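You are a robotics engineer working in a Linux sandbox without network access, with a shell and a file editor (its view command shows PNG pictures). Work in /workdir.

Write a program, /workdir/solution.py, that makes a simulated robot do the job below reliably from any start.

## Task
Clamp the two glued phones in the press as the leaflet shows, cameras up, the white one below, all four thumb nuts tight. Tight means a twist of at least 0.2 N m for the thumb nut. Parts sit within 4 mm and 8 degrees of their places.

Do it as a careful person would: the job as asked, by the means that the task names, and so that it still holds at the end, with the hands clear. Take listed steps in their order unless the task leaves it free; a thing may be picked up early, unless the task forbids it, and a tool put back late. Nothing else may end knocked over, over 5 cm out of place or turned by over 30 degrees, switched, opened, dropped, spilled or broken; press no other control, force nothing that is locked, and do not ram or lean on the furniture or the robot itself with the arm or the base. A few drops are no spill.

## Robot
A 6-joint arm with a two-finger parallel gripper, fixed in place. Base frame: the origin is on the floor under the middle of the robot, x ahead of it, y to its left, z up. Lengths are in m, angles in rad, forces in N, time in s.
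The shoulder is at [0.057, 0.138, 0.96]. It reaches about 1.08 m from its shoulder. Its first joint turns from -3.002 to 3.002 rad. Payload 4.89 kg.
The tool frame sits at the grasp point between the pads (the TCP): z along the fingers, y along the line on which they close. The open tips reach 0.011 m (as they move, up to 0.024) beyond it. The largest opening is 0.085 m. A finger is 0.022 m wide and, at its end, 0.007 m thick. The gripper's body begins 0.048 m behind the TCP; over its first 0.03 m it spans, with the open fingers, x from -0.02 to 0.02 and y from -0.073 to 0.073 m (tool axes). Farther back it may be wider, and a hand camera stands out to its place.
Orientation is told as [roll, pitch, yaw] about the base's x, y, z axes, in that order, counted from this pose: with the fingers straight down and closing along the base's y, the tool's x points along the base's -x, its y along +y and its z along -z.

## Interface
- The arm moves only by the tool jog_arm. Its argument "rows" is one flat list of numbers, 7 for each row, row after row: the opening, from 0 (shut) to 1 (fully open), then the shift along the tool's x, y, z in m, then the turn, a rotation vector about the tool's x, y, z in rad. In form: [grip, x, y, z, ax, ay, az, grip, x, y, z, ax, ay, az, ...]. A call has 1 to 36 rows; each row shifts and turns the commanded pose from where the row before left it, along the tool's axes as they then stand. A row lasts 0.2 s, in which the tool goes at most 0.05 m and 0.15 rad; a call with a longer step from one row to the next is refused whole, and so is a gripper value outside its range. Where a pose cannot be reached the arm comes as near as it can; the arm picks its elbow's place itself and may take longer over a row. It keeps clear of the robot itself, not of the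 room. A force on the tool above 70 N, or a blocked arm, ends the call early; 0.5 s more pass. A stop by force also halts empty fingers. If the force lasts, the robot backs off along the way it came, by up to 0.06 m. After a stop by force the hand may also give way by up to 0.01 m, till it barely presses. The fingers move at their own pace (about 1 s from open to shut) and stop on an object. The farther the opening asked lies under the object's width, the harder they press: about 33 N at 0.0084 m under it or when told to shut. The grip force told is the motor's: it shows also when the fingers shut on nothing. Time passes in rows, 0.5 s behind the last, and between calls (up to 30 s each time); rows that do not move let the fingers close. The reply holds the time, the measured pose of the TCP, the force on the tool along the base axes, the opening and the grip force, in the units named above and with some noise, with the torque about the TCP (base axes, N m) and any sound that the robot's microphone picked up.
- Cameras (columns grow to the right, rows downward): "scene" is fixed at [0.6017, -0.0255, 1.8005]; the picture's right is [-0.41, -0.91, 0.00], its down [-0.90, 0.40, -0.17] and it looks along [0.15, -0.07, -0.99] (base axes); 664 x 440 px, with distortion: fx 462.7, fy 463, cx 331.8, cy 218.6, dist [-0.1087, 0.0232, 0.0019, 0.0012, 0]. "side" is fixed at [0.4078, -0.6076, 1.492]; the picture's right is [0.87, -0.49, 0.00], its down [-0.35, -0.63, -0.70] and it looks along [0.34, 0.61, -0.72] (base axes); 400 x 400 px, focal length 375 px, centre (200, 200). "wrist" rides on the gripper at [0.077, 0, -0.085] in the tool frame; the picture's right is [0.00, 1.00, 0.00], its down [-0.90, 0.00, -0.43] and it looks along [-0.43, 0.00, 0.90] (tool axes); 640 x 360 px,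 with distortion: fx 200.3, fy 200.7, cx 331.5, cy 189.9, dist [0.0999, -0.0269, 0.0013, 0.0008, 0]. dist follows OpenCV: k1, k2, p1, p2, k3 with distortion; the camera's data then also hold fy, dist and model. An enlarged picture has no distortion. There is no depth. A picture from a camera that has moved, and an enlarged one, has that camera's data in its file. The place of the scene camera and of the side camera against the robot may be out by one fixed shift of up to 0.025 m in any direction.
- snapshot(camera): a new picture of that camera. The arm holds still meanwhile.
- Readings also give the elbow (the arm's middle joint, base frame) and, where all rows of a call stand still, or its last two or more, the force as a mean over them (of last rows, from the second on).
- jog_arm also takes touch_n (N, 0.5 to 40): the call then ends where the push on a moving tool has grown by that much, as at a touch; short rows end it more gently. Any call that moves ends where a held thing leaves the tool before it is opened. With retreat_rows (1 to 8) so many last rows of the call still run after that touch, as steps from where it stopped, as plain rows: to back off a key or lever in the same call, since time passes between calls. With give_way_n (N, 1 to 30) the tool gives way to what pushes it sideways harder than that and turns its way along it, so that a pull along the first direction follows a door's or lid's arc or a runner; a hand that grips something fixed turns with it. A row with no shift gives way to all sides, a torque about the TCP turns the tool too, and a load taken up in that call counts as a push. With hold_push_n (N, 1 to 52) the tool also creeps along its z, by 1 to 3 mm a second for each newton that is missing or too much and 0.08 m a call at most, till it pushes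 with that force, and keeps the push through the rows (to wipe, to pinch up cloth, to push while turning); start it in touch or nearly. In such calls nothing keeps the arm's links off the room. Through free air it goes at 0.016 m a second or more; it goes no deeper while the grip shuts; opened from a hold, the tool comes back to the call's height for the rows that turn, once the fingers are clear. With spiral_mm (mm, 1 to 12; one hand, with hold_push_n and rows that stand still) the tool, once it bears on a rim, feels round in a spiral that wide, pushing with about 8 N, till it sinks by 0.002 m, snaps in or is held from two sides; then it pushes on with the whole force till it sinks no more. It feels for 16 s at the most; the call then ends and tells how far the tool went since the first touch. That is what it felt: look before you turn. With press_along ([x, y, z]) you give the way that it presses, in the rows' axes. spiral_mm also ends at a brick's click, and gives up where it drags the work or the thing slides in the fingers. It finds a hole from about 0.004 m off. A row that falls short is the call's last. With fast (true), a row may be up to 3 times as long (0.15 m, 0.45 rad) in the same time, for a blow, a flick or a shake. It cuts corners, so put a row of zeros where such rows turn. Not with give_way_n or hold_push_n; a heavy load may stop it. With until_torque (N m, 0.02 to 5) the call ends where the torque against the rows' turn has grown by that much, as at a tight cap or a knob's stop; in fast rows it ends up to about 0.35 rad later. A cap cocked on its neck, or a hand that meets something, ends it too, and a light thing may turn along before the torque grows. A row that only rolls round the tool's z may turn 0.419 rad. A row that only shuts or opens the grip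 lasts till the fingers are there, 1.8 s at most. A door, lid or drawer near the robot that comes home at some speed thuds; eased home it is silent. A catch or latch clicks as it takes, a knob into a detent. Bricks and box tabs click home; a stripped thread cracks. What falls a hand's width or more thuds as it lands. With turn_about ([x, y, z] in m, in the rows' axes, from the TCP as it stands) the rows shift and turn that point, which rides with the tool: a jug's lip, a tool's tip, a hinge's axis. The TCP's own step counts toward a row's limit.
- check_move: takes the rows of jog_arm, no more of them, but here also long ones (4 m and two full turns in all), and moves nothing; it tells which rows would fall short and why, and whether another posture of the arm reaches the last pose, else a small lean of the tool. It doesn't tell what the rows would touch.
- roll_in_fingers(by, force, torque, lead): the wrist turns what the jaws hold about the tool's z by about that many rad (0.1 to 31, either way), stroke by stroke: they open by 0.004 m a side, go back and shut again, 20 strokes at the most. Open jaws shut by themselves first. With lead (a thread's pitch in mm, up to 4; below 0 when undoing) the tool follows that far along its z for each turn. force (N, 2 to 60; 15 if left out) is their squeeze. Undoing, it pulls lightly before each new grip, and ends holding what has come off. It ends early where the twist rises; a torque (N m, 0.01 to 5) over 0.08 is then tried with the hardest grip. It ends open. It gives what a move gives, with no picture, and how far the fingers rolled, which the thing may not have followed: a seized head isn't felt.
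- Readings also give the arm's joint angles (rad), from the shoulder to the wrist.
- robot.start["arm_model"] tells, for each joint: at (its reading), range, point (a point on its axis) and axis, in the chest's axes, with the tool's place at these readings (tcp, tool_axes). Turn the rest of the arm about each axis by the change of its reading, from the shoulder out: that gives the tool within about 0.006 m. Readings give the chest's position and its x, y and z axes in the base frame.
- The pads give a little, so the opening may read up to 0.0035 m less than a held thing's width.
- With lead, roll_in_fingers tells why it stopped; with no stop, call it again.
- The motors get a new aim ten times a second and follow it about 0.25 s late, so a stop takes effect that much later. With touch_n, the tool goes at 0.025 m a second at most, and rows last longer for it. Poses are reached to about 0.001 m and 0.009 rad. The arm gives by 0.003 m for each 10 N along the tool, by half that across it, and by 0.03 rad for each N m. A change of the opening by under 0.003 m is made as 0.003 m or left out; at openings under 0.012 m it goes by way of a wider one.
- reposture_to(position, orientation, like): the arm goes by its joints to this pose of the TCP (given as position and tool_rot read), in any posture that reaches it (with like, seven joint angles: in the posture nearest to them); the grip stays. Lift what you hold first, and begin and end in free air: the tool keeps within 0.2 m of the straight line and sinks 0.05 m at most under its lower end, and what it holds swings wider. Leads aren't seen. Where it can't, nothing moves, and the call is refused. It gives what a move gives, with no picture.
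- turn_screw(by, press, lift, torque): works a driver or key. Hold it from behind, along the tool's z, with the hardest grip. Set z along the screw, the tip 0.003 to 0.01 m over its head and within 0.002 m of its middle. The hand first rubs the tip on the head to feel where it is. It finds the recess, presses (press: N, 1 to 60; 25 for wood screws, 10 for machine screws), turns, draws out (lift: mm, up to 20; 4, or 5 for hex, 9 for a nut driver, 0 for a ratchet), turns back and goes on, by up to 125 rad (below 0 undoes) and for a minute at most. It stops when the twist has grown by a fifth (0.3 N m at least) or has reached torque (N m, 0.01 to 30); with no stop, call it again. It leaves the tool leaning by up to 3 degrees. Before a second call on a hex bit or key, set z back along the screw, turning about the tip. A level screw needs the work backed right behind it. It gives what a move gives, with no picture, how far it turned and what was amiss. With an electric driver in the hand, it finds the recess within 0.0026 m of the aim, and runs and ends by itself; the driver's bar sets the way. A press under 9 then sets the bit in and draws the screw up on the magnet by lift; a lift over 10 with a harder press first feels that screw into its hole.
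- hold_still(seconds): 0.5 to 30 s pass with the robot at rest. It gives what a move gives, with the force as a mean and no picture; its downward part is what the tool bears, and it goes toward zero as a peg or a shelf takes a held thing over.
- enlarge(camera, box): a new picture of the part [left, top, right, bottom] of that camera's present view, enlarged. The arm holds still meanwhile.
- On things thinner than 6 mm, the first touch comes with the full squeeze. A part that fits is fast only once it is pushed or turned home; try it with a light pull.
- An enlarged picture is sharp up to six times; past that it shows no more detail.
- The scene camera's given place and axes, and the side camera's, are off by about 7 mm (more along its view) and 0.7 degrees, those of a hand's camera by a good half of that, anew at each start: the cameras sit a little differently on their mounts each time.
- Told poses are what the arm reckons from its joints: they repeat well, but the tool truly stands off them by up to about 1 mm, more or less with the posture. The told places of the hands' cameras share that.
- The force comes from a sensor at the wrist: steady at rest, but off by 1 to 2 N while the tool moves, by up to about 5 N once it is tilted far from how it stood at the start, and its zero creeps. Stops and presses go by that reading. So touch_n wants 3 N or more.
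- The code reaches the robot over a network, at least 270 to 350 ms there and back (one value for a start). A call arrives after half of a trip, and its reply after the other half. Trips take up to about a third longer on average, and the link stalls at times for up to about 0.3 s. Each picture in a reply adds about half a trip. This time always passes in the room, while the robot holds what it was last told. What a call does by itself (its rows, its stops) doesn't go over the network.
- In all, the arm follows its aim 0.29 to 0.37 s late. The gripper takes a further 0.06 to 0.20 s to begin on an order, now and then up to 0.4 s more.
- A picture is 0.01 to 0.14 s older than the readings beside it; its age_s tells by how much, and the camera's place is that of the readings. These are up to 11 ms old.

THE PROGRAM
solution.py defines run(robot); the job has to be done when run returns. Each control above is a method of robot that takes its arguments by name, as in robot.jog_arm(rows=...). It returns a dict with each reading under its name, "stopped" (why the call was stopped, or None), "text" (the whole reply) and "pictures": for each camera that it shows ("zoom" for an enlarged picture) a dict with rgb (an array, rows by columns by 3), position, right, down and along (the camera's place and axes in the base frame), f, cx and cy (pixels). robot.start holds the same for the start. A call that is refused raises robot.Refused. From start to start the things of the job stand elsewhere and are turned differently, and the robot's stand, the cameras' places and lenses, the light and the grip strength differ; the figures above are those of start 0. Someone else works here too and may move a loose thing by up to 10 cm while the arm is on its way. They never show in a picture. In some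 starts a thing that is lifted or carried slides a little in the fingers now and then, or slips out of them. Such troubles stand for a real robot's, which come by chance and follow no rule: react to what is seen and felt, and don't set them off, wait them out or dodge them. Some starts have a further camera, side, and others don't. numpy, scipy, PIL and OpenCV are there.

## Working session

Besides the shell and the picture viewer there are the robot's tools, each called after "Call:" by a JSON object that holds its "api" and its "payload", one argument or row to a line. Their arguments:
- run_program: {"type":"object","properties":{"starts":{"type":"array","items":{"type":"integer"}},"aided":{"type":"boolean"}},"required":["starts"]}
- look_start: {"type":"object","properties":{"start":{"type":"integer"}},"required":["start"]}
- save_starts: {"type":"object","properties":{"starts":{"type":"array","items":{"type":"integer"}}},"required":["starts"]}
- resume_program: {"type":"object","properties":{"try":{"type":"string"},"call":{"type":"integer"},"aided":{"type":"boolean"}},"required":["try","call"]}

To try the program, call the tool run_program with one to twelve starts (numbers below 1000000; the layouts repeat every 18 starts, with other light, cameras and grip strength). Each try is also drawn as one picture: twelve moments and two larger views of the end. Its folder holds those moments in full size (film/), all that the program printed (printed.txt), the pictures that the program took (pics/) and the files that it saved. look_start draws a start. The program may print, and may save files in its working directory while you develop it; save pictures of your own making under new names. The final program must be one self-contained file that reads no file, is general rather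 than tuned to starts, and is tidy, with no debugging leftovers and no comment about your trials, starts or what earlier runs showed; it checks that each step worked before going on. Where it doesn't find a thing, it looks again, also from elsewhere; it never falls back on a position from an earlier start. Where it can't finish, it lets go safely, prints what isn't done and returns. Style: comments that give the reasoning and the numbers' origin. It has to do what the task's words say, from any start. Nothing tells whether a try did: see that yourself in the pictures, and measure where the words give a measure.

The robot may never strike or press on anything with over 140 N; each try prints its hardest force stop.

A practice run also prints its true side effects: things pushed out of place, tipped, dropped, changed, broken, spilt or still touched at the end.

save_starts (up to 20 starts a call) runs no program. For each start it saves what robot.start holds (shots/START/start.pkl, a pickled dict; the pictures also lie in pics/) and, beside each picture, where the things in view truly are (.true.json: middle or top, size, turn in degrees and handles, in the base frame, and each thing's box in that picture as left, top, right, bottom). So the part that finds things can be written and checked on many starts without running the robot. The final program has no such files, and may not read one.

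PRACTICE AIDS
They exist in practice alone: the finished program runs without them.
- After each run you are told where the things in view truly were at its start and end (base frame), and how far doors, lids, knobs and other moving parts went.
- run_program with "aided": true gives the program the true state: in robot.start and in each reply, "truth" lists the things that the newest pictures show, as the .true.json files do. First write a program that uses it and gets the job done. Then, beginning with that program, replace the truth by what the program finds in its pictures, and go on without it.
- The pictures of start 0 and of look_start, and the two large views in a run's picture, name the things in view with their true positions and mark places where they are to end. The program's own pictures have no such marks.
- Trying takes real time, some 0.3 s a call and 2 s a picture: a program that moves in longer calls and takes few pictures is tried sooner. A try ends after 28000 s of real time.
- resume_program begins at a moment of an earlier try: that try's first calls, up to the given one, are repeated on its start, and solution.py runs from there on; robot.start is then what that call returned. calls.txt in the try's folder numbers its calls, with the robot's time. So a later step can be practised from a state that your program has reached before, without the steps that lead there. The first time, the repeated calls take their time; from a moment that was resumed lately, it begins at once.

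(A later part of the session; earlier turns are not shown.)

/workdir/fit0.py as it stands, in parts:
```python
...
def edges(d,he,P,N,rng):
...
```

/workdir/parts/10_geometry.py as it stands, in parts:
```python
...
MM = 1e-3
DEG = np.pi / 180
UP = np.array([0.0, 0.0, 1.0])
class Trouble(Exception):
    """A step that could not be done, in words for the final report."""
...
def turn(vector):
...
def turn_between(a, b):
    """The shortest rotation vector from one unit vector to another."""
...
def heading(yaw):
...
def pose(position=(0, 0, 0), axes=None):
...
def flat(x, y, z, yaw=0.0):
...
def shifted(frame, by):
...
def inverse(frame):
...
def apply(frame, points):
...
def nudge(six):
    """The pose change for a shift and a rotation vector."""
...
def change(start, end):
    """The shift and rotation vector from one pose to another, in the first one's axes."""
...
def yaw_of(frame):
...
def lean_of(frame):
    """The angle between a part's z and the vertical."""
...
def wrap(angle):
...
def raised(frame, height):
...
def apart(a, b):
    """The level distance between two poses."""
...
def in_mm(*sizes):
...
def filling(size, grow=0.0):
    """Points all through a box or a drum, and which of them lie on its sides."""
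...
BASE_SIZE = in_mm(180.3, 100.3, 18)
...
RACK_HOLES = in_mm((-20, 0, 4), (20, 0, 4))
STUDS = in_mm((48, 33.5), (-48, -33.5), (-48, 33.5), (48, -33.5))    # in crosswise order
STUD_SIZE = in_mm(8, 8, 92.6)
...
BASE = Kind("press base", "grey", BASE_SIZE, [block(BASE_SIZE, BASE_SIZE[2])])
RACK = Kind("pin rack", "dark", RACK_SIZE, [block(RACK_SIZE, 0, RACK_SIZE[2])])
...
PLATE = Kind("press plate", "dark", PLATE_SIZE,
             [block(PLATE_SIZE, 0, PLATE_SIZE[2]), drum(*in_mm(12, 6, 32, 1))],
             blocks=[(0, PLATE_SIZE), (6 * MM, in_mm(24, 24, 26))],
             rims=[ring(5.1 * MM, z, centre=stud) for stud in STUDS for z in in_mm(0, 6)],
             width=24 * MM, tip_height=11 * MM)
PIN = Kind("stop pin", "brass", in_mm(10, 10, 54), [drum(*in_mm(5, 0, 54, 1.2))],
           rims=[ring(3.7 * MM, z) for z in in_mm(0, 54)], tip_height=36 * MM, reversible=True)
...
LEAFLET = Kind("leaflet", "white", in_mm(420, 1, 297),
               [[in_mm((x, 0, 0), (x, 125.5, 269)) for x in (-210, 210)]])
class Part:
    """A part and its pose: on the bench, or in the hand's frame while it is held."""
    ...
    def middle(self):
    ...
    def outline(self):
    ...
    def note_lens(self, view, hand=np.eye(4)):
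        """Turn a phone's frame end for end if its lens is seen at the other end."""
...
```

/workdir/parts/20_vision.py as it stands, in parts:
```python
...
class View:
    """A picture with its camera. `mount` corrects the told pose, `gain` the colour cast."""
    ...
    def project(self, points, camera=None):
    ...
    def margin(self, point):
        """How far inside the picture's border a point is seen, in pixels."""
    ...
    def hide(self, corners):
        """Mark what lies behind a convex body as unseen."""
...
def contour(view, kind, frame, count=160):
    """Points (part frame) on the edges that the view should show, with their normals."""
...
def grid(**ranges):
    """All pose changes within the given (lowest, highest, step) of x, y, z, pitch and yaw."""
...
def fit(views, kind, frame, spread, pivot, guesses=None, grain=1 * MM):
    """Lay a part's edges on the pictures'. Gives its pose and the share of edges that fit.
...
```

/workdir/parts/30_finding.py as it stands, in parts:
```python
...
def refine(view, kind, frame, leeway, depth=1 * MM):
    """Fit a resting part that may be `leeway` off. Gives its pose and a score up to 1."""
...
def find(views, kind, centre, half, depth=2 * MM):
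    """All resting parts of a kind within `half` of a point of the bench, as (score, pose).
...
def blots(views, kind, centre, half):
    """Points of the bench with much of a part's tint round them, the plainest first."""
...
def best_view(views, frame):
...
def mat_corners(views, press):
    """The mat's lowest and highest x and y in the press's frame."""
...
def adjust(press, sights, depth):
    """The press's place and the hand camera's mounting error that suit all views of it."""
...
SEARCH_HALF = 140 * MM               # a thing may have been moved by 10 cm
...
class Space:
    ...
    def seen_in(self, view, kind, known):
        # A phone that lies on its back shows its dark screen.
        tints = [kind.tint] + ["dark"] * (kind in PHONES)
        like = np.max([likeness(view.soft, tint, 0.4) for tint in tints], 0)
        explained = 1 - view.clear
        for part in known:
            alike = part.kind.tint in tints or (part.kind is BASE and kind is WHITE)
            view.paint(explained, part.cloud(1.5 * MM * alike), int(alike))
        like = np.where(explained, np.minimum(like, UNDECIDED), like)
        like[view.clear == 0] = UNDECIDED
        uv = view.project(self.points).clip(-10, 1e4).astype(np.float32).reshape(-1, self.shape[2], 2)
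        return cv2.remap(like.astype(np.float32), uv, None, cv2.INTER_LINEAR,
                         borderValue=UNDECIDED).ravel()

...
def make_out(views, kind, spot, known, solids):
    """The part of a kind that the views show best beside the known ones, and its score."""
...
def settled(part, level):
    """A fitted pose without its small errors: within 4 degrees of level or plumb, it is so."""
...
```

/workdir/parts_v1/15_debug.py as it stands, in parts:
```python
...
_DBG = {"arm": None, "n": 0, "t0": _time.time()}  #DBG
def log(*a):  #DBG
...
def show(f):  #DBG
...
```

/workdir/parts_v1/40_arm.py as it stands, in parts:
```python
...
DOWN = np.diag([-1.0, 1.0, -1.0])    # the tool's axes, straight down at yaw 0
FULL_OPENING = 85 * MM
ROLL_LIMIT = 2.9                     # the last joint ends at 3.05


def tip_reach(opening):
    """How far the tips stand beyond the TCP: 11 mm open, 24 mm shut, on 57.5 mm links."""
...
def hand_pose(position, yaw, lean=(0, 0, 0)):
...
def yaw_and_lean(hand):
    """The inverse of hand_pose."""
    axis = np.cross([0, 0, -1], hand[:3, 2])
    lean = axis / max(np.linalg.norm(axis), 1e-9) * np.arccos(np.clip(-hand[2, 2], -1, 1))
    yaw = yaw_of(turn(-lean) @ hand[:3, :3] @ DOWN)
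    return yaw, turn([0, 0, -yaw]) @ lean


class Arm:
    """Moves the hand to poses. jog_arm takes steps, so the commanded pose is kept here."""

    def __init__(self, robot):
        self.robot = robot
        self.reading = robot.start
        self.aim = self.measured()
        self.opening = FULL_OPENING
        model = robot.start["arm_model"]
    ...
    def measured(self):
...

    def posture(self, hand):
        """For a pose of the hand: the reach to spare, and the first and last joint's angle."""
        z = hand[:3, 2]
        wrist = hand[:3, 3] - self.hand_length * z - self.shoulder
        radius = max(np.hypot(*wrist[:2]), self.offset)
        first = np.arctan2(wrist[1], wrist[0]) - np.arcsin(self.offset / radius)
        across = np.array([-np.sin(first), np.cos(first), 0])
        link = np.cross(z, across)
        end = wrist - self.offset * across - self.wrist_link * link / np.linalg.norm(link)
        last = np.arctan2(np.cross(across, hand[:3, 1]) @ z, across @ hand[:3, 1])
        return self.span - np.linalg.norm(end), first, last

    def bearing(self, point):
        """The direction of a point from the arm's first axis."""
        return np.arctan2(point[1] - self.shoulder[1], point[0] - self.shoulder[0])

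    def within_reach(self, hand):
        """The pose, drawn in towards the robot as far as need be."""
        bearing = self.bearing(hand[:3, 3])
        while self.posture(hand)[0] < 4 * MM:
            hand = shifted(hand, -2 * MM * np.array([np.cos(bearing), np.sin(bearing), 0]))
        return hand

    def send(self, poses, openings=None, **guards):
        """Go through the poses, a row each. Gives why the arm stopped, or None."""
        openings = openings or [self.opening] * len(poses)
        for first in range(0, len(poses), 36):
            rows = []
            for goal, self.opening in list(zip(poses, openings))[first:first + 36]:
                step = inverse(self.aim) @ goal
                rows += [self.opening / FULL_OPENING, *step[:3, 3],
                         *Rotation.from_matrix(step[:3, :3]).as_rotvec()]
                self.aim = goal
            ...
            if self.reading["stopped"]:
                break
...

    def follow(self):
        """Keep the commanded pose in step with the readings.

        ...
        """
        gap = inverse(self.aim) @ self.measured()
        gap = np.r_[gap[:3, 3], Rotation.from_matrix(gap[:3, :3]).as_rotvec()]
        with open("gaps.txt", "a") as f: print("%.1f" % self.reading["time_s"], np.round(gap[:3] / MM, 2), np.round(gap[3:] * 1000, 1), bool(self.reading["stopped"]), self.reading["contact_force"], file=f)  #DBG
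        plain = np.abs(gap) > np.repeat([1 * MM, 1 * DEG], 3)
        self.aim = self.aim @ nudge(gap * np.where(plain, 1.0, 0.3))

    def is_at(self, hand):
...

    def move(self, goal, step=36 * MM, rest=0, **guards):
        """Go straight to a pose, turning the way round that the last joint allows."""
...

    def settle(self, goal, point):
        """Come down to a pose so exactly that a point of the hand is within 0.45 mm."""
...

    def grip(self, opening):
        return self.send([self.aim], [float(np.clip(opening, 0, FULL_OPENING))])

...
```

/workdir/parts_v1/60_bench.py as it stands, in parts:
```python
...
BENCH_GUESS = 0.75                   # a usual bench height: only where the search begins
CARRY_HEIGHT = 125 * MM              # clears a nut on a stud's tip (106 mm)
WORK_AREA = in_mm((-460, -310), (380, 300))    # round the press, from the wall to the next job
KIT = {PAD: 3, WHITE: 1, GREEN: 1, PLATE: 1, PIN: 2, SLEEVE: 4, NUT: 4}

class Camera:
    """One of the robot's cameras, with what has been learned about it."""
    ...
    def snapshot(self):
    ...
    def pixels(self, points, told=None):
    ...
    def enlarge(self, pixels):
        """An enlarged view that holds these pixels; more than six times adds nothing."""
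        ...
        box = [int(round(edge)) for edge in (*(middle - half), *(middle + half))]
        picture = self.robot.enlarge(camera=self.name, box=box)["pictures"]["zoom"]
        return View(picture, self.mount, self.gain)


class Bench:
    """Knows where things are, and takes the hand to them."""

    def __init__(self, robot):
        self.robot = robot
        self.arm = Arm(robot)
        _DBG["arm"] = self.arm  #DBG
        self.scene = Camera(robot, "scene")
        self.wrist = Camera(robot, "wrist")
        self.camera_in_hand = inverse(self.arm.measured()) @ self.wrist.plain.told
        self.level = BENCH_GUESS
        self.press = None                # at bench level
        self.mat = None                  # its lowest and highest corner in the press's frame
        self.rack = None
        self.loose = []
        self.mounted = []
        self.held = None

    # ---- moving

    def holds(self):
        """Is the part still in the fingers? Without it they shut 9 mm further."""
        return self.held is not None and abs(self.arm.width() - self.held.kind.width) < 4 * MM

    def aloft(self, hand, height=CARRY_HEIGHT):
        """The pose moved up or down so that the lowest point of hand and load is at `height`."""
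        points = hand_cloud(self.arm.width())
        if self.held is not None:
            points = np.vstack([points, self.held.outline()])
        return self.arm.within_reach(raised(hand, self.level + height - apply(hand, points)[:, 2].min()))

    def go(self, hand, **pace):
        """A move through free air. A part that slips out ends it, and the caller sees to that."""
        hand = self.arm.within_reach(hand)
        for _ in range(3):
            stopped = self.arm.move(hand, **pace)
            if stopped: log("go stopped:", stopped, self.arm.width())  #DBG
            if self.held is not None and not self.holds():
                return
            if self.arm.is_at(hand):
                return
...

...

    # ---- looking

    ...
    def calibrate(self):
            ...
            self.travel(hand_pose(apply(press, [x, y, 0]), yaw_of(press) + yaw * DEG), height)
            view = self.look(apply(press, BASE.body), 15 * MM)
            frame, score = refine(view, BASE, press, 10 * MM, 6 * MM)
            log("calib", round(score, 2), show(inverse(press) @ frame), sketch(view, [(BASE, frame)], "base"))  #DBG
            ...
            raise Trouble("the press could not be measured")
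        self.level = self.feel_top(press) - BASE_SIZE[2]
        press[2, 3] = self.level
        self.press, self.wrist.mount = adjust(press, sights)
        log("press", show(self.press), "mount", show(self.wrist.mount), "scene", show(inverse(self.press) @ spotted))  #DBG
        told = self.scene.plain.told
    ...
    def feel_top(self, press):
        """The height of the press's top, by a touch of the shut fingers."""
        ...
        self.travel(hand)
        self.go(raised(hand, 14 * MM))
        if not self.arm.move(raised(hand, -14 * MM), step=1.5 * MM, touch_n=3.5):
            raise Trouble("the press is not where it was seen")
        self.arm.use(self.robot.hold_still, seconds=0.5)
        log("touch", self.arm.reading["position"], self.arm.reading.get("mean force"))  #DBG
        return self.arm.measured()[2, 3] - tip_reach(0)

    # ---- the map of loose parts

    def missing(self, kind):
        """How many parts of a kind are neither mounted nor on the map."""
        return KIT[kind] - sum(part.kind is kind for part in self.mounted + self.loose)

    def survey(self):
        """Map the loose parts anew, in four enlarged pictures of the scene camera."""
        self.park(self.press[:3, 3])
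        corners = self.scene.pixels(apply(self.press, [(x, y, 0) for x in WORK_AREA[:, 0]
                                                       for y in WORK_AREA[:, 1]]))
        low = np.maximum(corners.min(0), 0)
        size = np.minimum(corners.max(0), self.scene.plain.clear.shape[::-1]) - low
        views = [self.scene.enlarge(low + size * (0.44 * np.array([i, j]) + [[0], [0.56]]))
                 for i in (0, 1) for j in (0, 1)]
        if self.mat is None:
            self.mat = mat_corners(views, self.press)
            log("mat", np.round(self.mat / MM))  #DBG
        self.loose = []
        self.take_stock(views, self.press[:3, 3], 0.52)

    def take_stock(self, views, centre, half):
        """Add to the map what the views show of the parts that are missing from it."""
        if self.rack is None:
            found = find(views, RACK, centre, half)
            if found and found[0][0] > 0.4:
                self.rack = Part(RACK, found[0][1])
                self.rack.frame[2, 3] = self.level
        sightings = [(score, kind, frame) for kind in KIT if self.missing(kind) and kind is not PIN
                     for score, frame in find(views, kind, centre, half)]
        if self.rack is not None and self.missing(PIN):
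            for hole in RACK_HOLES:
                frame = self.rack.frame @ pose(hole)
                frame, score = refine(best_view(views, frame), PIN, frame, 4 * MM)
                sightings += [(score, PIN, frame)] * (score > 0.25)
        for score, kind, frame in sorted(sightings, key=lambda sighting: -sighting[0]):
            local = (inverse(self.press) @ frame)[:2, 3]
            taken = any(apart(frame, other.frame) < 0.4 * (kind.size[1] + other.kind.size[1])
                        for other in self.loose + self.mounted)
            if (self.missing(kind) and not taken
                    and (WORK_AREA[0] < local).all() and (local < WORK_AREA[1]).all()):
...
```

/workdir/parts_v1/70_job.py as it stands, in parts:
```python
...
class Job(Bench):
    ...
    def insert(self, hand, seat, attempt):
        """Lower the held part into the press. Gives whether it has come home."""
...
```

```bash
cd /workdir && python3 - <<'EOF'
p='parts/30_finding.py'; s=open(p).read()
s=s.replace('''        explained = 1 - view.clear
        for part in known:
''','''        explained = np.zeros_like(view.clear)
        for part in sorted(known, key=lambda part: part.kind.round):     # from the bottom up
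''')
open(p,'w').write(s)

p='parts/40_arm.py'; s=open(p).read()
s=s.replace('''ROLL_LIMIT = 2.9                     # the last joint ends at 3.05
''','''ROLL_LIMIT = 2.9                     # the last joint ends at 3.05
SWING_LIMIT = -1.85                  # the robot's own body stops the first joint at -1.9
LONGEST_ROW = 48 * MM
''')
s=s.replace('''    axis = np.cross([0, 0, -1], hand[:3, 2])
    lean = axis / max(np.linalg.norm(axis), 1e-9) * np.arccos(np.clip(-hand[2, 2], -1, 1))
''','''    lean = turn_between(-UP, hand[:3, 2])
''')
s=s.replace('''class Arm:''','''def hand_lean(hand):
    return np.pi - lean_of(hand)


def backed(hand, distance):
    """The hand drawn back along its own axis."""
    return shifted(hand, -distance * hand[:3, 2])


class Arm:''')
i=s.index('    def posture('); j=s.index('    def bearing(')
s=s[:i]+'''    def wrist(self, hand):
        """The middles of the wrist's three housings, and the first joint's angle."""
        knuckle = backed(hand, self.hand_length)[:3, 3]
        radius = max(np.hypot(*(knuckle - self.shoulder)[:2]), self.offset)
        first = self.bearing(knuckle) - np.arcsin(self.offset / radius)
        across = heading(first + np.pi / 2)
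        link = np.cross(hand[:3, 2], across)
        corner = knuckle - self.wrist_link * link / np.linalg.norm(link)
        return np.array([knuckle, corner, corner - self.offset * across]), first

    def posture(self, hand):
        """For a pose of the hand: the reach to spare, and the first and last joint's angle."""
        housings, first = self.wrist(hand)
        across = heading(first + np.pi / 2)
        last = np.arctan2(np.cross(across, hand[:3, 1]) @ hand[:3, 2], across @ hand[:3, 1])
        return self.span - np.linalg.norm(housings[2] - self.shoulder), first, last

'''+s[j:]
s=s.replace('''        bearing = self.bearing(hand[:3, 3])
        while self.posture(hand)[0] < 4 * MM:
            hand = shifted(hand, -2 * MM * np.array([np.cos(bearing), np.sin(bearing), 0]))
''','''        while self.posture(hand)[0] < 4 * MM:
            hand = shifted(hand, -2 * MM * heading(self.bearing(hand[:3, 3])))
''')
i=s.index('    def send('); j=s.index('    def follow(')
s=s[:i]+'''    def send(self, poses, last_opening=None, **guards):
        """Go through the poses, a row each. Gives why the arm stopped, or None."""
        rows = []
        for goal in poses:
            count = int(np.linalg.norm((goal - self.aim)[:3, 3]) / LONGEST_ROW) + 1
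            for left in range(count, 0, -1):
                step = change(self.aim, goal) / left
                self.aim = self.aim @ nudge(step)
                rows.append((self.aim, [self.opening / FULL_OPENING, *step]))
        if last_opening is not None:
            self.opening = float(np.clip(last_opening, 0, FULL_OPENING))
            rows.append((self.aim, [self.opening / FULL_OPENING, *np.zeros(6)]))
        for first in range(0, len(rows), 36):
            aims, numbers = zip(*rows[first:first + 36])
            self.aim = aims[-1]
            self.reading = self.robot.jog_arm(rows=np.round(numbers, 9).ravel().tolist(), **guards)
            if self.reading["stopped"]:
                break
        self.follow()
        return self.reading["stopped"]

'''+s[j:]
s=s.replace('''        gap = inverse(self.aim) @ self.measured()
        gap = np.r_[gap[:3, 3], Rotation.from_matrix(gap[:3, :3]).as_rotvec()]
        with open("gaps.txt", "a") as f: print("%.1f" % self.reading["time_s"], np.round(gap[:3] / MM, 2), np.round(gap[3:] * 1000, 1), bool(self.reading["stopped"]), self.reading["contact_force"], file=f)  #DBG
''','''        gap = change(self.aim, self.measured())
''')
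i=s.index('    def move('); j=s.index('    def settle(')
s=s[:i]+'''    def path(self, start, goal, step=36 * MM):
        """Poses straight from one to another, turning the way round that the last joint allows."""
        (yaw, lean), (last_yaw, last_lean) = map(yaw_and_lean, (start, goal))
        twist, last_twist = (first - last for _, first, last in map(self.posture, (start, goal)))
        swing = last_twist - twist + wrap(last_yaw - yaw - last_twist + twist)
        way = goal[:3, 3] - start[:3, 3]
        length = np.linalg.norm(way)
        angle = abs(swing) + np.linalg.norm(last_lean - lean)
        count = int(max(length / step, angle / 0.14)) + 1
        shares = list(np.arange(1, count + 1) / count)
        # A long row is only followed to 1 mm; after a last row of 4 mm it is 0.2 mm.
        if length / count > 8 * MM:
            shares.insert(-1, 1 - 4 * MM / length)
        return [self.within_reach(hand_pose(start[:3, 3] + share * way, yaw + share * swing,
                                            lean + share * (last_lean - lean)))
                for share in shares]

    def move(self, goal, step=36 * MM, rest=0, **guards):
        poses = self.path(self.aim, goal, step)
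        return self.send(poses + poses[-1:] * rest, **guards)

'''+s[j:]
s=s.replace('''        return self.send([self.aim], [float(np.clip(opening, 0, FULL_OPENING))])''','''        return self.send([], opening)''')
open(p,'w').write(s)
EOF
cat > /workdir/parts/50_room.py <<'EOF'
# ---------------------------------------------------------------- room for the hand

FINGER_HALF_WIDTH = 11 * MM
FINGER_PLAY = 9 * MM                 # the fingers open by this much round a part
PUSH_GAP = 6 * MM                    # the fingers come down this far behind what they push
HOUSING_RADIUS = 60 * MM             # of the wrist's joints
MAX_LEAN = 60.5 * DEG                # beyond it the hand's body would meet the bench

# A pose of the hand with a cost for being less than ideal. `width` is what lies between the
# fingers; a `square` grasp holds a part by its sides, so that its pose is known afterwards.
Option = namedtuple("Option", "hand cost width square", defaults=[True])


def finger_sections(width):
    """Cuts through one finger as (z, half x, inner y, outer y), from the tip backwards."""
    tip, inner = tip_reach(width), width / 2
    return [(tip, FINGER_HALF_WIDTH, inner, inner + 7.5 * MM),
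            (tip - 20 * MM, FINGER_HALF_WIDTH, inner, inner + 12 * MM),
            (tip - 40 * MM, 14 * MM, inner, inner + 22 * MM),
            (-48 * MM, 20 * MM, inner, inner + 31 * MM)]


@lru_cache(maxsize=64)
def hand_cloud(width):
    """Points on the hand, with the room that the fingers need to open from `width`."""
    cuts = np.array(finger_sections(width)) + [0, 0, 0, FINGER_PLAY / 2]
    body = in_mm((-48, 20, 0, 0), (-78, 30, 0, 73), (-110, 40, 0, 60), (-200, 45, 0, 45))
    body[0, 3] = cuts[-1, 3]
    points = []
    for sections, across in ((cuts, 3), (body, 9)):
        for a, b in zip(sections, sections[1:]):
            for z, half, inner, outer in np.linspace(a, b, 4):
                points += [(x, side * y, z) for x in np.linspace(-half, half, 5)
                           for y in np.linspace(inner, outer, across) for side in (1, -1)]
    camera = product(in_mm(50, 65, 80, 97), in_mm(-20, -7, 7, 20), in_mm(-110, -90, -72))
    return np.unique(np.round(points + list(camera), 6), axis=0)


def clearances(points, solids):
    """The distance from each (pose, size) to each point; below zero inside."""
    frames, sizes = (np.array(column) for column in zip(*solids))
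    local = (points - frames[:, None, :3, 3]) @ frames[:, :3, :3]
    x, y, z = local.transpose(2, 0, 1)
    half_x, half_y, half_z = sizes.T[..., None] / 2
    beside = np.where(half_x == half_y, np.hypot(x, y) - half_x,
                      np.maximum(np.abs(x) - half_x, np.abs(y) - half_y))
    return np.maximum(beside, np.abs(z - half_z) - half_z)


def grasps(part):
    """Poses of the hand round an upright part.

    A leaning hand reaches farther, but mostly has to set the part down and take it anew.
    """
    kind, frame = part.kind, part.frame
    if kind.round or kind is PLATE:
        yaws, offsets = np.arange(36) * 10 * DEG, [0]
    else:
        yaws, offsets = yaw_of(frame) + np.array([0, np.pi]), in_mm(0, -10, 10, -20, 20)
    for yaw, tilt in product(yaws, np.arange(-45, 46, 5) * DEG):
        axes = hand_pose((0, 0, 0), yaw, (0, tilt, 0))[:3, :3]
        # The lower corner of a leaning finger comes near the part's middle.
        slope = axes[2, 0]
        x = -np.clip(12 * MM * slope, -7 * MM, 7 * MM)
        height = kind.tip_height + (FINGER_HALF_WIDTH - abs(x)) * abs(slope)
        for offset in offsets:
            spot = apply(frame, [offset, 0, height]) - axes @ [x, 0, tip_reach(kind.width)]
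            cost = 6 * (abs(tilt) > DEG) + 15 * abs(tilt) + abs(offset) / (6 * MM)
            yield Option(pose(spot, axes), cost, kind.width)


def pinches(kind):
    """Where a part can be held: the points, the line of closing and the width, in its frame."""
    length, width, height = kind.size
    if kind.round or kind is PLATE:
        heights = {PIN: in_mm(9, 27, 45), PLATE: [20 * MM]}.get(kind, [kind.middle[2]])
        for yaw in np.arange(12) * 15 * DEG:
            yield [z * UP for z in heights], heading(yaw), kind.width
    else:
        yield [(x, 0, height / 2) for x in in_mm(0, -20, 20, -38, 38, -54, 54)], heading(np.pi / 2), kind.width
    if kind.round:
        yield [height / 2 * UP], UP, height
    else:
        x, y = length / 2 - 9 * MM, width / 2 - 7 * MM
        yield [(i * x, j * y, height / 2) for i in (-1, -0.5, 0, 0.5, 1) for j in (-1, 0, 1)
               if abs(i) == 1 or j], UP, height


def grasps_anyhow(part):
    """Poses of the hand round a part in any pose.

    Best are those that lean little, and from which little more lean sets the part upright.
    """
    kind, frame = part.kind, part.frame
    for points, line, width in pinches(kind):
        by_faces = line is UP
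        start = heading(0) if by_faces else -UP
        # Flat sides may be met askew; the fingers then turn the part or hold it by its edges.
        skews = [0] if kind.round or (kind is PLATE and not by_faces) else [0, -12, 12, -24, 24]
        for side, angle, skew in product((1, -1), np.arange(48) * 7.5 * DEG, np.array(skews) * DEG):
            z = turn(line * angle) @ start
            axes = frame[:3, :3] @ np.c_[np.cross(side * line, z), side * line, z] @ turn([skew, 0, 0])
            lean, slant = hand_lean(axes), np.arccos(np.clip(-z[2], -1, 1))
            if lean > MAX_LEAN:
                continue
            over = kind.reversible and slant > np.pi / 2
            cost = (3 * (lean ** 2 + (np.pi - slant if over else slant) ** 2) / (45 * DEG) ** 2
                    + abs(skew) / (3 * DEG) + 4 * (by_faces or skew != 0))
            span = round(width + 24 * MM * abs(np.sin(skew)), 4)
            for point, depth, x in product(points, in_mm(2.5, 5, 9), in_mm(0, -4, 4, -8, 8)):
                if by_faces and not kind.round and (x or depth < 4 * MM):
                    continue
                # A pin is best held near the end that will be its top.
                aside = (abs(point[2] - (9 if over else 45) * MM) / (4 * MM) if kind is PIN
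                         else abs(point[0]) / (12 * MM))
                tip = tip_reach(span) - depth - width / 2 * abs(np.sin(skew))
                yield Option(pose(apply(frame, point) - axes @ [x, 0, tip], axes),
                             cost + aside + (x / (5 * MM)) ** 2 + (10 * MM / depth) ** 2 / 5,
                             span, not (by_faces or skew))


def rests(part, width):
    """Poses of the hand that put the held part down at the origin, as upright as may be.

    Given with each is the lean that is left to the part, from which it falls onto its foot.
    """
    kind = part.kind
    righting = turn_between(-UP, part.frame[:3, 2])
    slant = np.linalg.norm(righting)
    tipping = max(np.arctan(kind.size[1] / kind.size[2]) - 19 * DEG, 1 * DEG)
    # If it cannot be righted in one go, it is laid on its side or its back at a free spot.
    for left in [*np.arange(0, tipping, 7.5 * DEG), *[np.pi / 2] * int(kind.round), np.pi]:
        if abs(slant - left) < MAX_LEAN:
            hand = pose(axes=DOWN @ turn(-righting * (1 - left / max(slant, 1e-9))))
            load = apply(hand, part.outline())
            gap = max(0, load[:, 2].min() - apply(hand, hand_cloud(width))[:, 2].min() + 1 * MM)
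            hand = shifted(hand, -np.r_[load[:, :2].mean(0), load[:, 2].min() - gap])
            cost = left / (6 * DEG) + 2 * (hand_lean(hand) / (45 * DEG)) ** 2 + gap / (2 * MM)
            for yaw in np.arange(24) * 15 * DEG:
                yield Option(flat(0, 0, 0, yaw) @ hand, cost, width)


def pushes(part, quarter, spacing):
    """Poses of the hand behind one of a part's four sides."""
    side = part.frame @ flat(0, 0, 0, quarter * np.pi / 2)
    way = side[:3, 0]
    for yaw, tilt in product(yaw_of(side) + np.array([0, np.pi]), np.arange(-45, 46, 5) * DEG):
        hand = hand_pose((0, 0, 0), yaw, (0, tilt, 0))
        points = apply(hand, hand_cloud(spacing))
        lowest = points[:, 2].min()
        front = (points[points[:, 2] < lowest + part.kind.size[2]] @ way).max()
        back = front + PUSH_GAP + part.kind.size[quarter % 2] / 2
        yield Option(shifted(hand, side[:3, 3] - back * way + [0, 0, 2.5 * MM - lowest]),
                     10 * abs(tilt), spacing)
EOF
cd /workdir && python3 - <<'EOF'
p='parts/60_bench.py'; s=open(p).read()
head=s[:s.index('class Bench:')]
head=head.replace('''WORK_AREA = in_mm((-460, -310), (380, 300))    # round the press, from the wall to the next job
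''','''SEARCH_HEIGHT = 195 * MM             # clears a pad that stands on end in the press
WORK_AREA = in_mm((-460, -310), (380, 300))    # round the press, from the wall to the next job
# The hand keeps out of these boxes round the press (lowest x, y, highest x, y, height): the
# wall, the things at the back of the bench, the next job and that job's leaflet.
KEEP_OUT = in_mm((-900, -400, -465, 700, 900), (-465, 350, 900, 700, 120),
                 (345, -250, 900, 350, 60), (385, 150, 900, 350, 300))
''')
body='''class Bench:
    """Knows where things are, and takes the hand to them."""

    def __init__(self, robot):
        self.robot = robot
        self.arm = Arm(robot)
        _DBG["arm"], _DBG["job"] = self.arm, self  #DBG
        self.scene = Camera(robot, "scene")
        self.wrist = Camera(robot, "wrist")
        self.camera_in_hand = inverse(self.arm.measured()) @ self.wrist.plain.told
        self.level = BENCH_GUESS
        self.press = None                # at bench level
        self.mat = None                  # its lowest and highest corner in the press's frame
        self.rack = None
        self.surroundings = []           # as (pose, size), like all obstacles
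        self.loose = []
        self.mounted = []
        self.held = None
        self.clue = None                 # where a part that has left the map was last

    # ---- moving

    def holds(self):
        """Is the part still in the fingers? Without it they shut as far as they were told."""
        return self.held is not None and self.arm.width() > self.arm.opening + 2 * MM

    def has_dropped(self):
        return self.held is not None and not self.holds()

    def burden(self):
        """Points on the hand and on what it holds."""
        points = hand_cloud(round(self.arm.width(), 3))
        return points if self.held is None else np.vstack([points, self.held.cloud()])

    def carry_height(self):
        tops = [part.outline()[:, 2].max() - self.level + 20 * MM for part in self.loose]
        return max(tops + [CARRY_HEIGHT if self.clue is None else SEARCH_HEIGHT])

    def aloft(self, hand, height=None):
        """The pose moved up or down so that the lowest point of hand and load is at `height`."""
        lowest = apply(hand, self.burden())[:, 2].min() - self.level
        return self.arm.within_reach(raised(hand, (height or self.carry_height()) - lowest))

    def go(self, hand, step=36 * MM, floor=None):
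        """A move through free air, nowhere lower than `floor`.

        A part that slips out ends it, and the caller sees to that.
        """
        hand = self.arm.within_reach(hand)
        for _ in range(3):
            poses = self.arm.path(self.arm.aim, hand, step)
            if floor:
                poses = [max(at, self.aloft(at, floor), key=lambda at: at[2, 3]) for at in poses]
            stopped = self.arm.send(poses)
            if stopped: log("go stopped:", stopped[:70], self.arm.width())  #DBG
            if self.has_dropped() or self.arm.is_at(hand):
                return
            if stopped and "force" in stopped:
                break
        log("go failed", show(hand), show(self.arm.measured()), self.arm.reading["joint angles"], self.arm.reading["text"][:300])  #DBG
        raise Trouble(f"the arm did not get through ({stopped or 'out of reach'})")

    def rise(self):
        """Lift to carrying height; straight up for the first 4 cm, out of holes and off studs."""
        top = self.aloft(self.arm.aim)
        climb = top[2, 3] - self.arm.aim[2, 3]
        if apart(top, self.arm.aim) > 1 * MM and climb > 45 * MM:
            self.go(raised(self.arm.aim, 40 * MM), step=20 * MM)
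        if climb > 3 * MM and not self.has_dropped():
            self.go(top, step=25 * MM)

    def travel(self, hand, height=None):
        """Over everything on the bench, and round what is taller, to above a pose."""
        self.rise()
        for stop in self.route(self.arm.aim, self.aloft(hand, height)):
            if not self.has_dropped():
                self.go(stop, floor=min(height or 1, self.carry_height()) - 3 * MM)

    def route(self, start, goal):
        """The stops of a way that is straight or, near the leaflet or the wall, by the mat's front."""
        def in_front(hand):
            local = apply(inverse(self.press), hand[:3, 3])
            local[:2] = np.clip(local[:2], [self.mat[0, 0] + 50 * MM, -1], [self.mat[1, 0] - 70 * MM, -30 * MM])
            return pose(apply(self.press, local), hand[:3, :3])

        def room(poses):
            return min(self.gaps(hand, self.burden(), self.surroundings).min() for hand in poses)

        if not self.surroundings:
            return [goal]
        routes = ([goal], [in_front(start), goal], [in_front(goal), goal],
                  [in_front(start), in_front(goal), goal])
        enough = min(25 * MM, room([start, goal]) - 3 * MM)
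        return max(routes, key=lambda stops: min(enough, room(
            hand for leg in zip([start] + stops, stops) for hand in self.arm.path(*leg))))

    def park(self, towards):
        """Clear the scene camera's view: drawn in, and turned to the side away from the wall."""
        bearing = max(self.arm.bearing(towards) - 50 * DEG, SWING_LIMIT + 25 * DEG)
        self.travel(hand_pose(self.arm.shoulder + 0.38 * heading(bearing), bearing), 0.235)

    # ---- room

    def solids(self, but=None):
        fixed = [(self.press, BASE_SIZE)]
        fixed += [(self.press @ flat(*stud, 0), STUD_SIZE) for stud in STUDS]
        parts = self.loose + self.mounted + [self.rack] * (self.rack is not None)
        return (fixed + [solid for part in parts if part is not but for solid in part.solids()]
                + self.surroundings)

    def gaps(self, hand, points, solids):
        """How far the wrist and some points of the hand stay from each obstacle."""
        return np.minimum(clearances(apply(hand, points), solids).min(1),
                          clearances(self.arm.wrist(hand)[0], solids).min(1) - HOUSING_RADIUS)

    def off_mat(self, points):
        """How far points stand out beyond the mat."""
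        local = apply(inverse(self.press), points)[:, :2]
        return max((self.mat[0] - local).max(), (local - self.mat[1]).max())

    def strain(self, option, solids, target, load):
        """What a pose of the hand costs for want of reach and room: endless without them."""
        hand, cloud = option.hand, hand_cloud(option.width)
        points = apply(hand, cloud)
        if hand_lean(hand) > MAX_LEAN or points[:, 2].min() < self.level + 0.8 * MM:
            return np.inf
        spare, first, last = self.arm.posture(hand)
        spare = min(spare, self.arm.posture(raised(hand, 45 * MM))[0])
        if (spare < 6 * MM or first < SWING_LIMIT or abs(last) > ROLL_LIMIT
                or self.arm.wrist(hand)[0][:, 2].min() < self.level + HOUSING_RADIUS
                or target and clearances(points, target).min() < -1.5 * MM):
            return np.inf
        gaps = self.gaps(hand, cloud if load is None else np.vstack([cloud, load]), solids)
        if gaps.min() < 0:
            return np.inf
        # Only the mat is known for sure to hold nothing but the job's own things.
        local = apply(inverse(self.press), points)
        beyond = max(self.mat[0, 0] - local[:, 0].min(), *(local[:, :2].max(0) - self.mat[1]), 0)
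        return ((np.clip(12 * MM - gaps, 0, None) ** 2).sum() / (4 * MM) ** 2
                + 2 * (beyond / (50 * MM)) ** 2 + 4 * max(0, 1 - spare / (25 * MM))
                + 0.3 * abs(last - self.arm.posture(self.arm.aim)[2]))

    def best(self, options, around=None, load=None):
        """The best option that is in reach and has room, or None.

        `around` is a part that the fingers are to go round, `load` more points that need room.
        """
        solids, target = self.solids(but=around), around and around.solids()
        chosen, lowest = None, np.inf
        t0, n = _time.time(), 0  #DBG
        for option in sorted(options, key=lambda option: option.cost):
            if option.cost >= lowest:
                break
            n += 1  #DBG
            cost = option.cost + self.strain(option, solids, target, load)
            if cost < lowest:
                chosen, lowest = option, cost
        if chosen and chosen.width < FULL_OPENING: log("  best of %d (%.1fs) cost %.1f/%.1f gap %.1f" % (n, _time.time() - t0, chosen.cost, lowest, self.gaps(chosen.hand, hand_cloud(chosen.width), solids).min() / MM), "yaw/lean", *[np.round(np.array(a) / DEG) for a in yaw_and_lean(chosen.hand)], "spare %.3f j6 %.2f" % self.arm.posture(chosen.hand)[::2], "w %.1f" % (chosen.width / MM), chosen.square)  #DBG
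        if not chosen: log("  best of %d: none" % n)  #DBG
        return chosen

'''
i=s.index('    # ---- looking'); j=s.index('    # ---- the map of loose parts')
look=s[i:j]
look=look.replace('''        self.level = self.feel_top(press) - BASE_SIZE[2]
        press[2, 3] = self.level
        self.press, self.wrist.mount = adjust(press, sights)
''','''        press = adjust(press, sights, 30 * MM)[0]
        self.level = press[2, 3] = self.feel_top(press) - BASE_SIZE[2]
        self.press, self.wrist.mount = adjust(press, sights, 0)
''')
look=look.replace('''        self.go(raised(hand, 14 * MM))
        if not self.arm.move(raised(hand, -14 * MM), step=1.5 * MM, touch_n=3.5):''','''        self.go(raised(hand, 20 * MM))
        if not self.arm.move(raised(hand, -25 * MM), step=1.5 * MM, touch_n=3.5):''')
look=look.replace('''            view = self.look(apply(press, BASE.body), 15 * MM)
            frame, score = refine(view, BASE, press, 10 * MM, 6 * MM)''','''            view = self.look(apply(press, BASE.body), 20 * MM)
            frame, score = refine(view, BASE, press, 12 * MM, 15 * MM)''')
look=look.replace('''log("touch", self.arm.reading["position"], self.arm.reading.get("mean force"))''','''log("touch", self.arm.reading["position"], "off by %.1f" % ((self.arm.measured() - hand)[2, 3] / MM))''')
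tail='''    # ---- the map of loose parts

    def missing(self, kind):
        """How many parts of a kind are neither mounted nor on the map."""
        return KIT[kind] - sum(part.kind is kind for part in self.mounted + self.loose)

    def known(self):
        return ([Part(BASE, self.press)] + [self.rack] * (self.rack is not None)
                + self.mounted + self.loose)

    def in_work_area(self, point):
        local = apply(inverse(self.press), point)[:2]
        return (WORK_AREA[0] < local).all() and (local < WORK_AREA[1]).all()

    def overview(self):
        """The work area in four enlarged pictures of the scene camera."""
        self.park(self.press[:3, 3])
        corners = self.scene.pixels(apply(self.press, list(product(*WORK_AREA.T, [0]))))
        low = np.maximum(corners.min(0), 0)
        size = np.minimum(corners.max(0), self.scene.plain.clear.shape[::-1]) - low
        return [self.scene.enlarge(low + size * (0.44 * np.array([i, j]) + [[0], [0.56]]))
                for i in (0, 1) for j in (0, 1)]

    def survey(self):
        """Map the mat, the leaflet and the parts as they lie at the start."""
        views, centre = self.overview(), self.press[:3, 3]
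        self.mat = mat_corners(views, self.press)
        log("mat", np.round(self.mat.ravel() / MM))  #DBG
        self.surroundings = [(self.press @ flat(*(box[:2] + box[2:4]) / 2, 0), np.r_[box[2:4] - box[:2], box[4]])
                             for box in KEEP_OUT] + [self.find_leaflet()]
        sightings = [(score, kind, frame) for kind in [RACK, *KIT] if kind is not PIN
                     for score, frame in find(views, kind, centre, 0.52)]
        for score, kind, frame in sorted(sightings, key=lambda sighting: -sighting[0]):
            frame[2, 3] = self.level
            taken = any(apart(frame, other.frame) < 0.4 * (kind.size[1] + other.kind.size[1])
                        for other in self.known())
            if taken or not self.in_work_area(frame[:3, 3]):
                continue
            if kind is RACK:
                self.rack = self.rack or Part(RACK, frame)
            elif self.missing(kind):
                self.loose.append(Part(kind, frame))
                self.loose[-1].note_lens(best_view(views, frame))
            log("  stock", kind.name, round(score, 2), np.round((inverse(self.press) @ frame)[:2, 3] / MM))  #DBG
        for hole in RACK_HOLES if self.rack else ():
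            frame = self.rack.frame @ pose(hole)
            frame, score = refine(best_view(views, frame), PIN, frame, 4 * MM, 0)
            self.loose += [Part(PIN, frame)] * (score > 0.25)

    def find_leaflet(self):
        """The leaflet on its light stand behind the mat, as an obstacle with a margin."""
        guess = self.press @ flat(50 * MM, self.mat[1, 1] + 65 * MM, 0)
        guesses = grid(x=(-0.12, 0.12, 0.008), y=(-0.07, 0.07, 0.004), yaw=(-0.35, 0.35, 0.025))
        frame, share = fit([self.scene.snapshot()], LEAFLET, guess, [0.05, 0.05, 0.003, 0.01, 0, 0.2],
                           guess, guesses, 4 * MM)
        log("leaflet", round(share, 2), show(inverse(self.press) @ frame))  #DBG
        size = LEAFLET.size + in_mm(30, 30, 30)
        if share < 0.4:
            # Not made out: keep clear of all the room that it could take up.
            frame, size = guess, size + in_mm(140, 80, 0)
        return frame @ pose(axes=turn([-25 * DEG, 0, 0])), size

    # ---- searching

    def forget(self, part):
        """Take a part that is not where it was thought to be off the map."""
        self.loose.remove(part)
        self.clue = part.middle()

    def search(self, kind):
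        """Find a part that is not on the map. Gives whether one was found."""
        for spot in self.likely_spots(kind):
            self.clue = spot
            score, part = self.examine(kind, spot)
            if score > 0.15 and np.hypot(*(part.middle() - spot)[:2]) > 70 * MM:
                score, part = self.examine(kind, part.middle())
            if score > 0.4:
                part.frame = settled(part, self.level)
                self.loose.append(part)
                self.clue = None
                return True
        return False

    def likely_spots(self, kind):
        """Where it was last, then where the scene camera sees its like, then all over the mat."""
        tried = [self.clue] * (self.clue is not None)
        yield from tried
        views, centre = self.overview(), self.press[:3, 3]
        for view in views:
            view.hide(apply(self.surroundings[-1][0], filling(self.surroundings[-1][1])[0]))
            for part in self.known():
                if part.kind.tint == kind.tint:
                    view.hide(part.cloud(4 * MM))
        spots = [frame[:3, 3] for _, frame in find(views, kind, centre, 0.52)]
        spots = [spot for spot in spots + list(blots(views, kind, centre, 0.52)) if self.in_work_area(spot)]
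        log("  spots", np.round(apply(inverse(self.press), np.reshape(spots, (-1, 3)))[:, :2] / MM).tolist())  #DBG
        for spot in spots[:5] + list(apply(self.press, list(product((0, -0.22, 0.22), (0.03, -0.14), [0])))):
            if all(np.hypot(*(spot - other)[:2]) > 50 * MM for other in tried):
                tried.append(spot)
                yield spot

    def examine(self, kind, spot):
        """Look at a spot from five sides. Gives the likeliest new part there, and its score."""
        spot = np.r_[spot[:2], self.level]
        self.rise()
        self.arm.grip(FULL_OPENING)
        stands = [self.best(
            Option(self.aloft(hand_pose(spot - back * heading(yaw + by), yaw + by)),
                   abs(by) / (6 * DEG) + abs(back - 110 * MM) / (15 * MM), FULL_OPENING)
            for by, back in product(np.array([0, -18, 18]) * DEG, np.arange(-90, 280, 40) * MM))
            for yaw in yaw_of(self.press) + (18 + 72 * np.arange(5)) * DEG]
        views = []
        for stand in sorted(filter(None, stands), key=lambda stand: self.arm.posture(stand.hand)[2]):
            self.travel(stand.hand)
            views.append(self.look(np.array([spot, spot + 80 * MM * UP]), SEARCH_HALF))
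        if len(views) < 2:
            return 0.0, None
        dump(kind, spot, views, self)  #DBG
        score, part = make_out(views, kind, spot, self.known(), self.solids())
        log("examined", kind.name, np.round(apply(inverse(self.press), spot)[:2] / MM), "score %.2f at" % score, np.round(apply(inverse(self.press), part.middle()) / MM, 1), "lean %.0f" % (lean_of(part.frame) / DEG), sheet(views, part), check_truth(part))  #DBG
        return score, part
'''
open(p,'w').write(head+body+look+tail)
EOF
cat >> /workdir/parts/15_debug.py <<'EOF'
def sheet(views, part):  #DBG
    ims = []  #DBG
    for view in views:  #DBG
        im = np.clip(view.rgb[:, :, ::-1], 0, 255).astype(np.uint8).copy()  #DBG
        for u in view.project(apply(part.frame, contour(view, part.kind, part.frame, 60)[0])):  #DBG
            if abs(u).max() < 5000: cv2.circle(im, (int(round(u[0])), int(round(u[1]))), 0 if part.kind.round else 1, (255, 0, 255), -1)  #DBG
        ims.append(cv2.resize(im, (640, 358))[:, 140:500])  #DBG
    _DBG["n"] += 1  #DBG
    cv2.imwrite(f"s{_DBG['n']:03d}_found.jpg", np.hstack(ims))  #DBG
    return f"s{_DBG['n']:03d}"  #DBG
def dump(kind, spot, views, job):  #DBG
    import pickle  #DBG
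    vs = [dict(vars(v), rgb=np.clip(v.rgb, 0, 255).astype(np.uint8), soft=None) for v in views]  #DBG
    parts = lambda ps: [(p.kind.name, p.frame, p.strayed) for p in ps]  #DBG
    pickle.dump(dict(kind=kind.name, spot=spot, views=vs, loose=parts(job.loose), mounted=parts(job.mounted), rack=job.rack and job.rack.frame, press=job.press, mat=job.mat, surroundings=job.surroundings, aim=job.arm.aim, truth=_DBG.get("truth")), open(f"s{_DBG['n'] + 1:03d}.pkl", "wb"))  #DBG
def check_truth(part):  #DBG
    things = [t for t in _DBG.get("truth") or [] if part.kind.name.split()[-1] in str(t.get("name"))]  #DBG
    if not things: return ""  #DBG
    c = apply(part.frame, UP * max(z + s[2] for z, s in part.kind.blocks) / 2)  #DBG
    t = min(things, key=lambda t: np.linalg.norm(t["centre"] - c))  #DBG
    return f"TRUTH off {np.round((c - t['centre']) / MM)} tilt {t.get('tilt')}"  #DBG
EOF
cd /workdir && python3 - <<'EOF'
p='parts/60_bench.py'; s=open(p).read()
s=s.replace('''        picture = self.robot.enlarge(camera=self.name, box=box)["pictures"]["zoom"]
        return View(picture, self.mount, self.gain)''','''        reply = self.robot.enlarge(camera=self.name, box=box)
        _DBG["truth"] = reply.get("truth")  #DBG
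        return View(reply["pictures"]["zoom"], self.mount, self.gain)''')
open(p,'w').write(s)
EOF
grep -h "truth" runs/012_start7/log.txt | head -2 | cut -c1-400
```

```text
 287.4 truth [('silicone pad', [0.791, 0.02, 0.752], -90.0, 0), ('silicone pad', [0.791, 0.02, 0.77], -90.0, 0), ('silicone pad', [0.798, 0.02, 0.806], -89.0, 45)]
```

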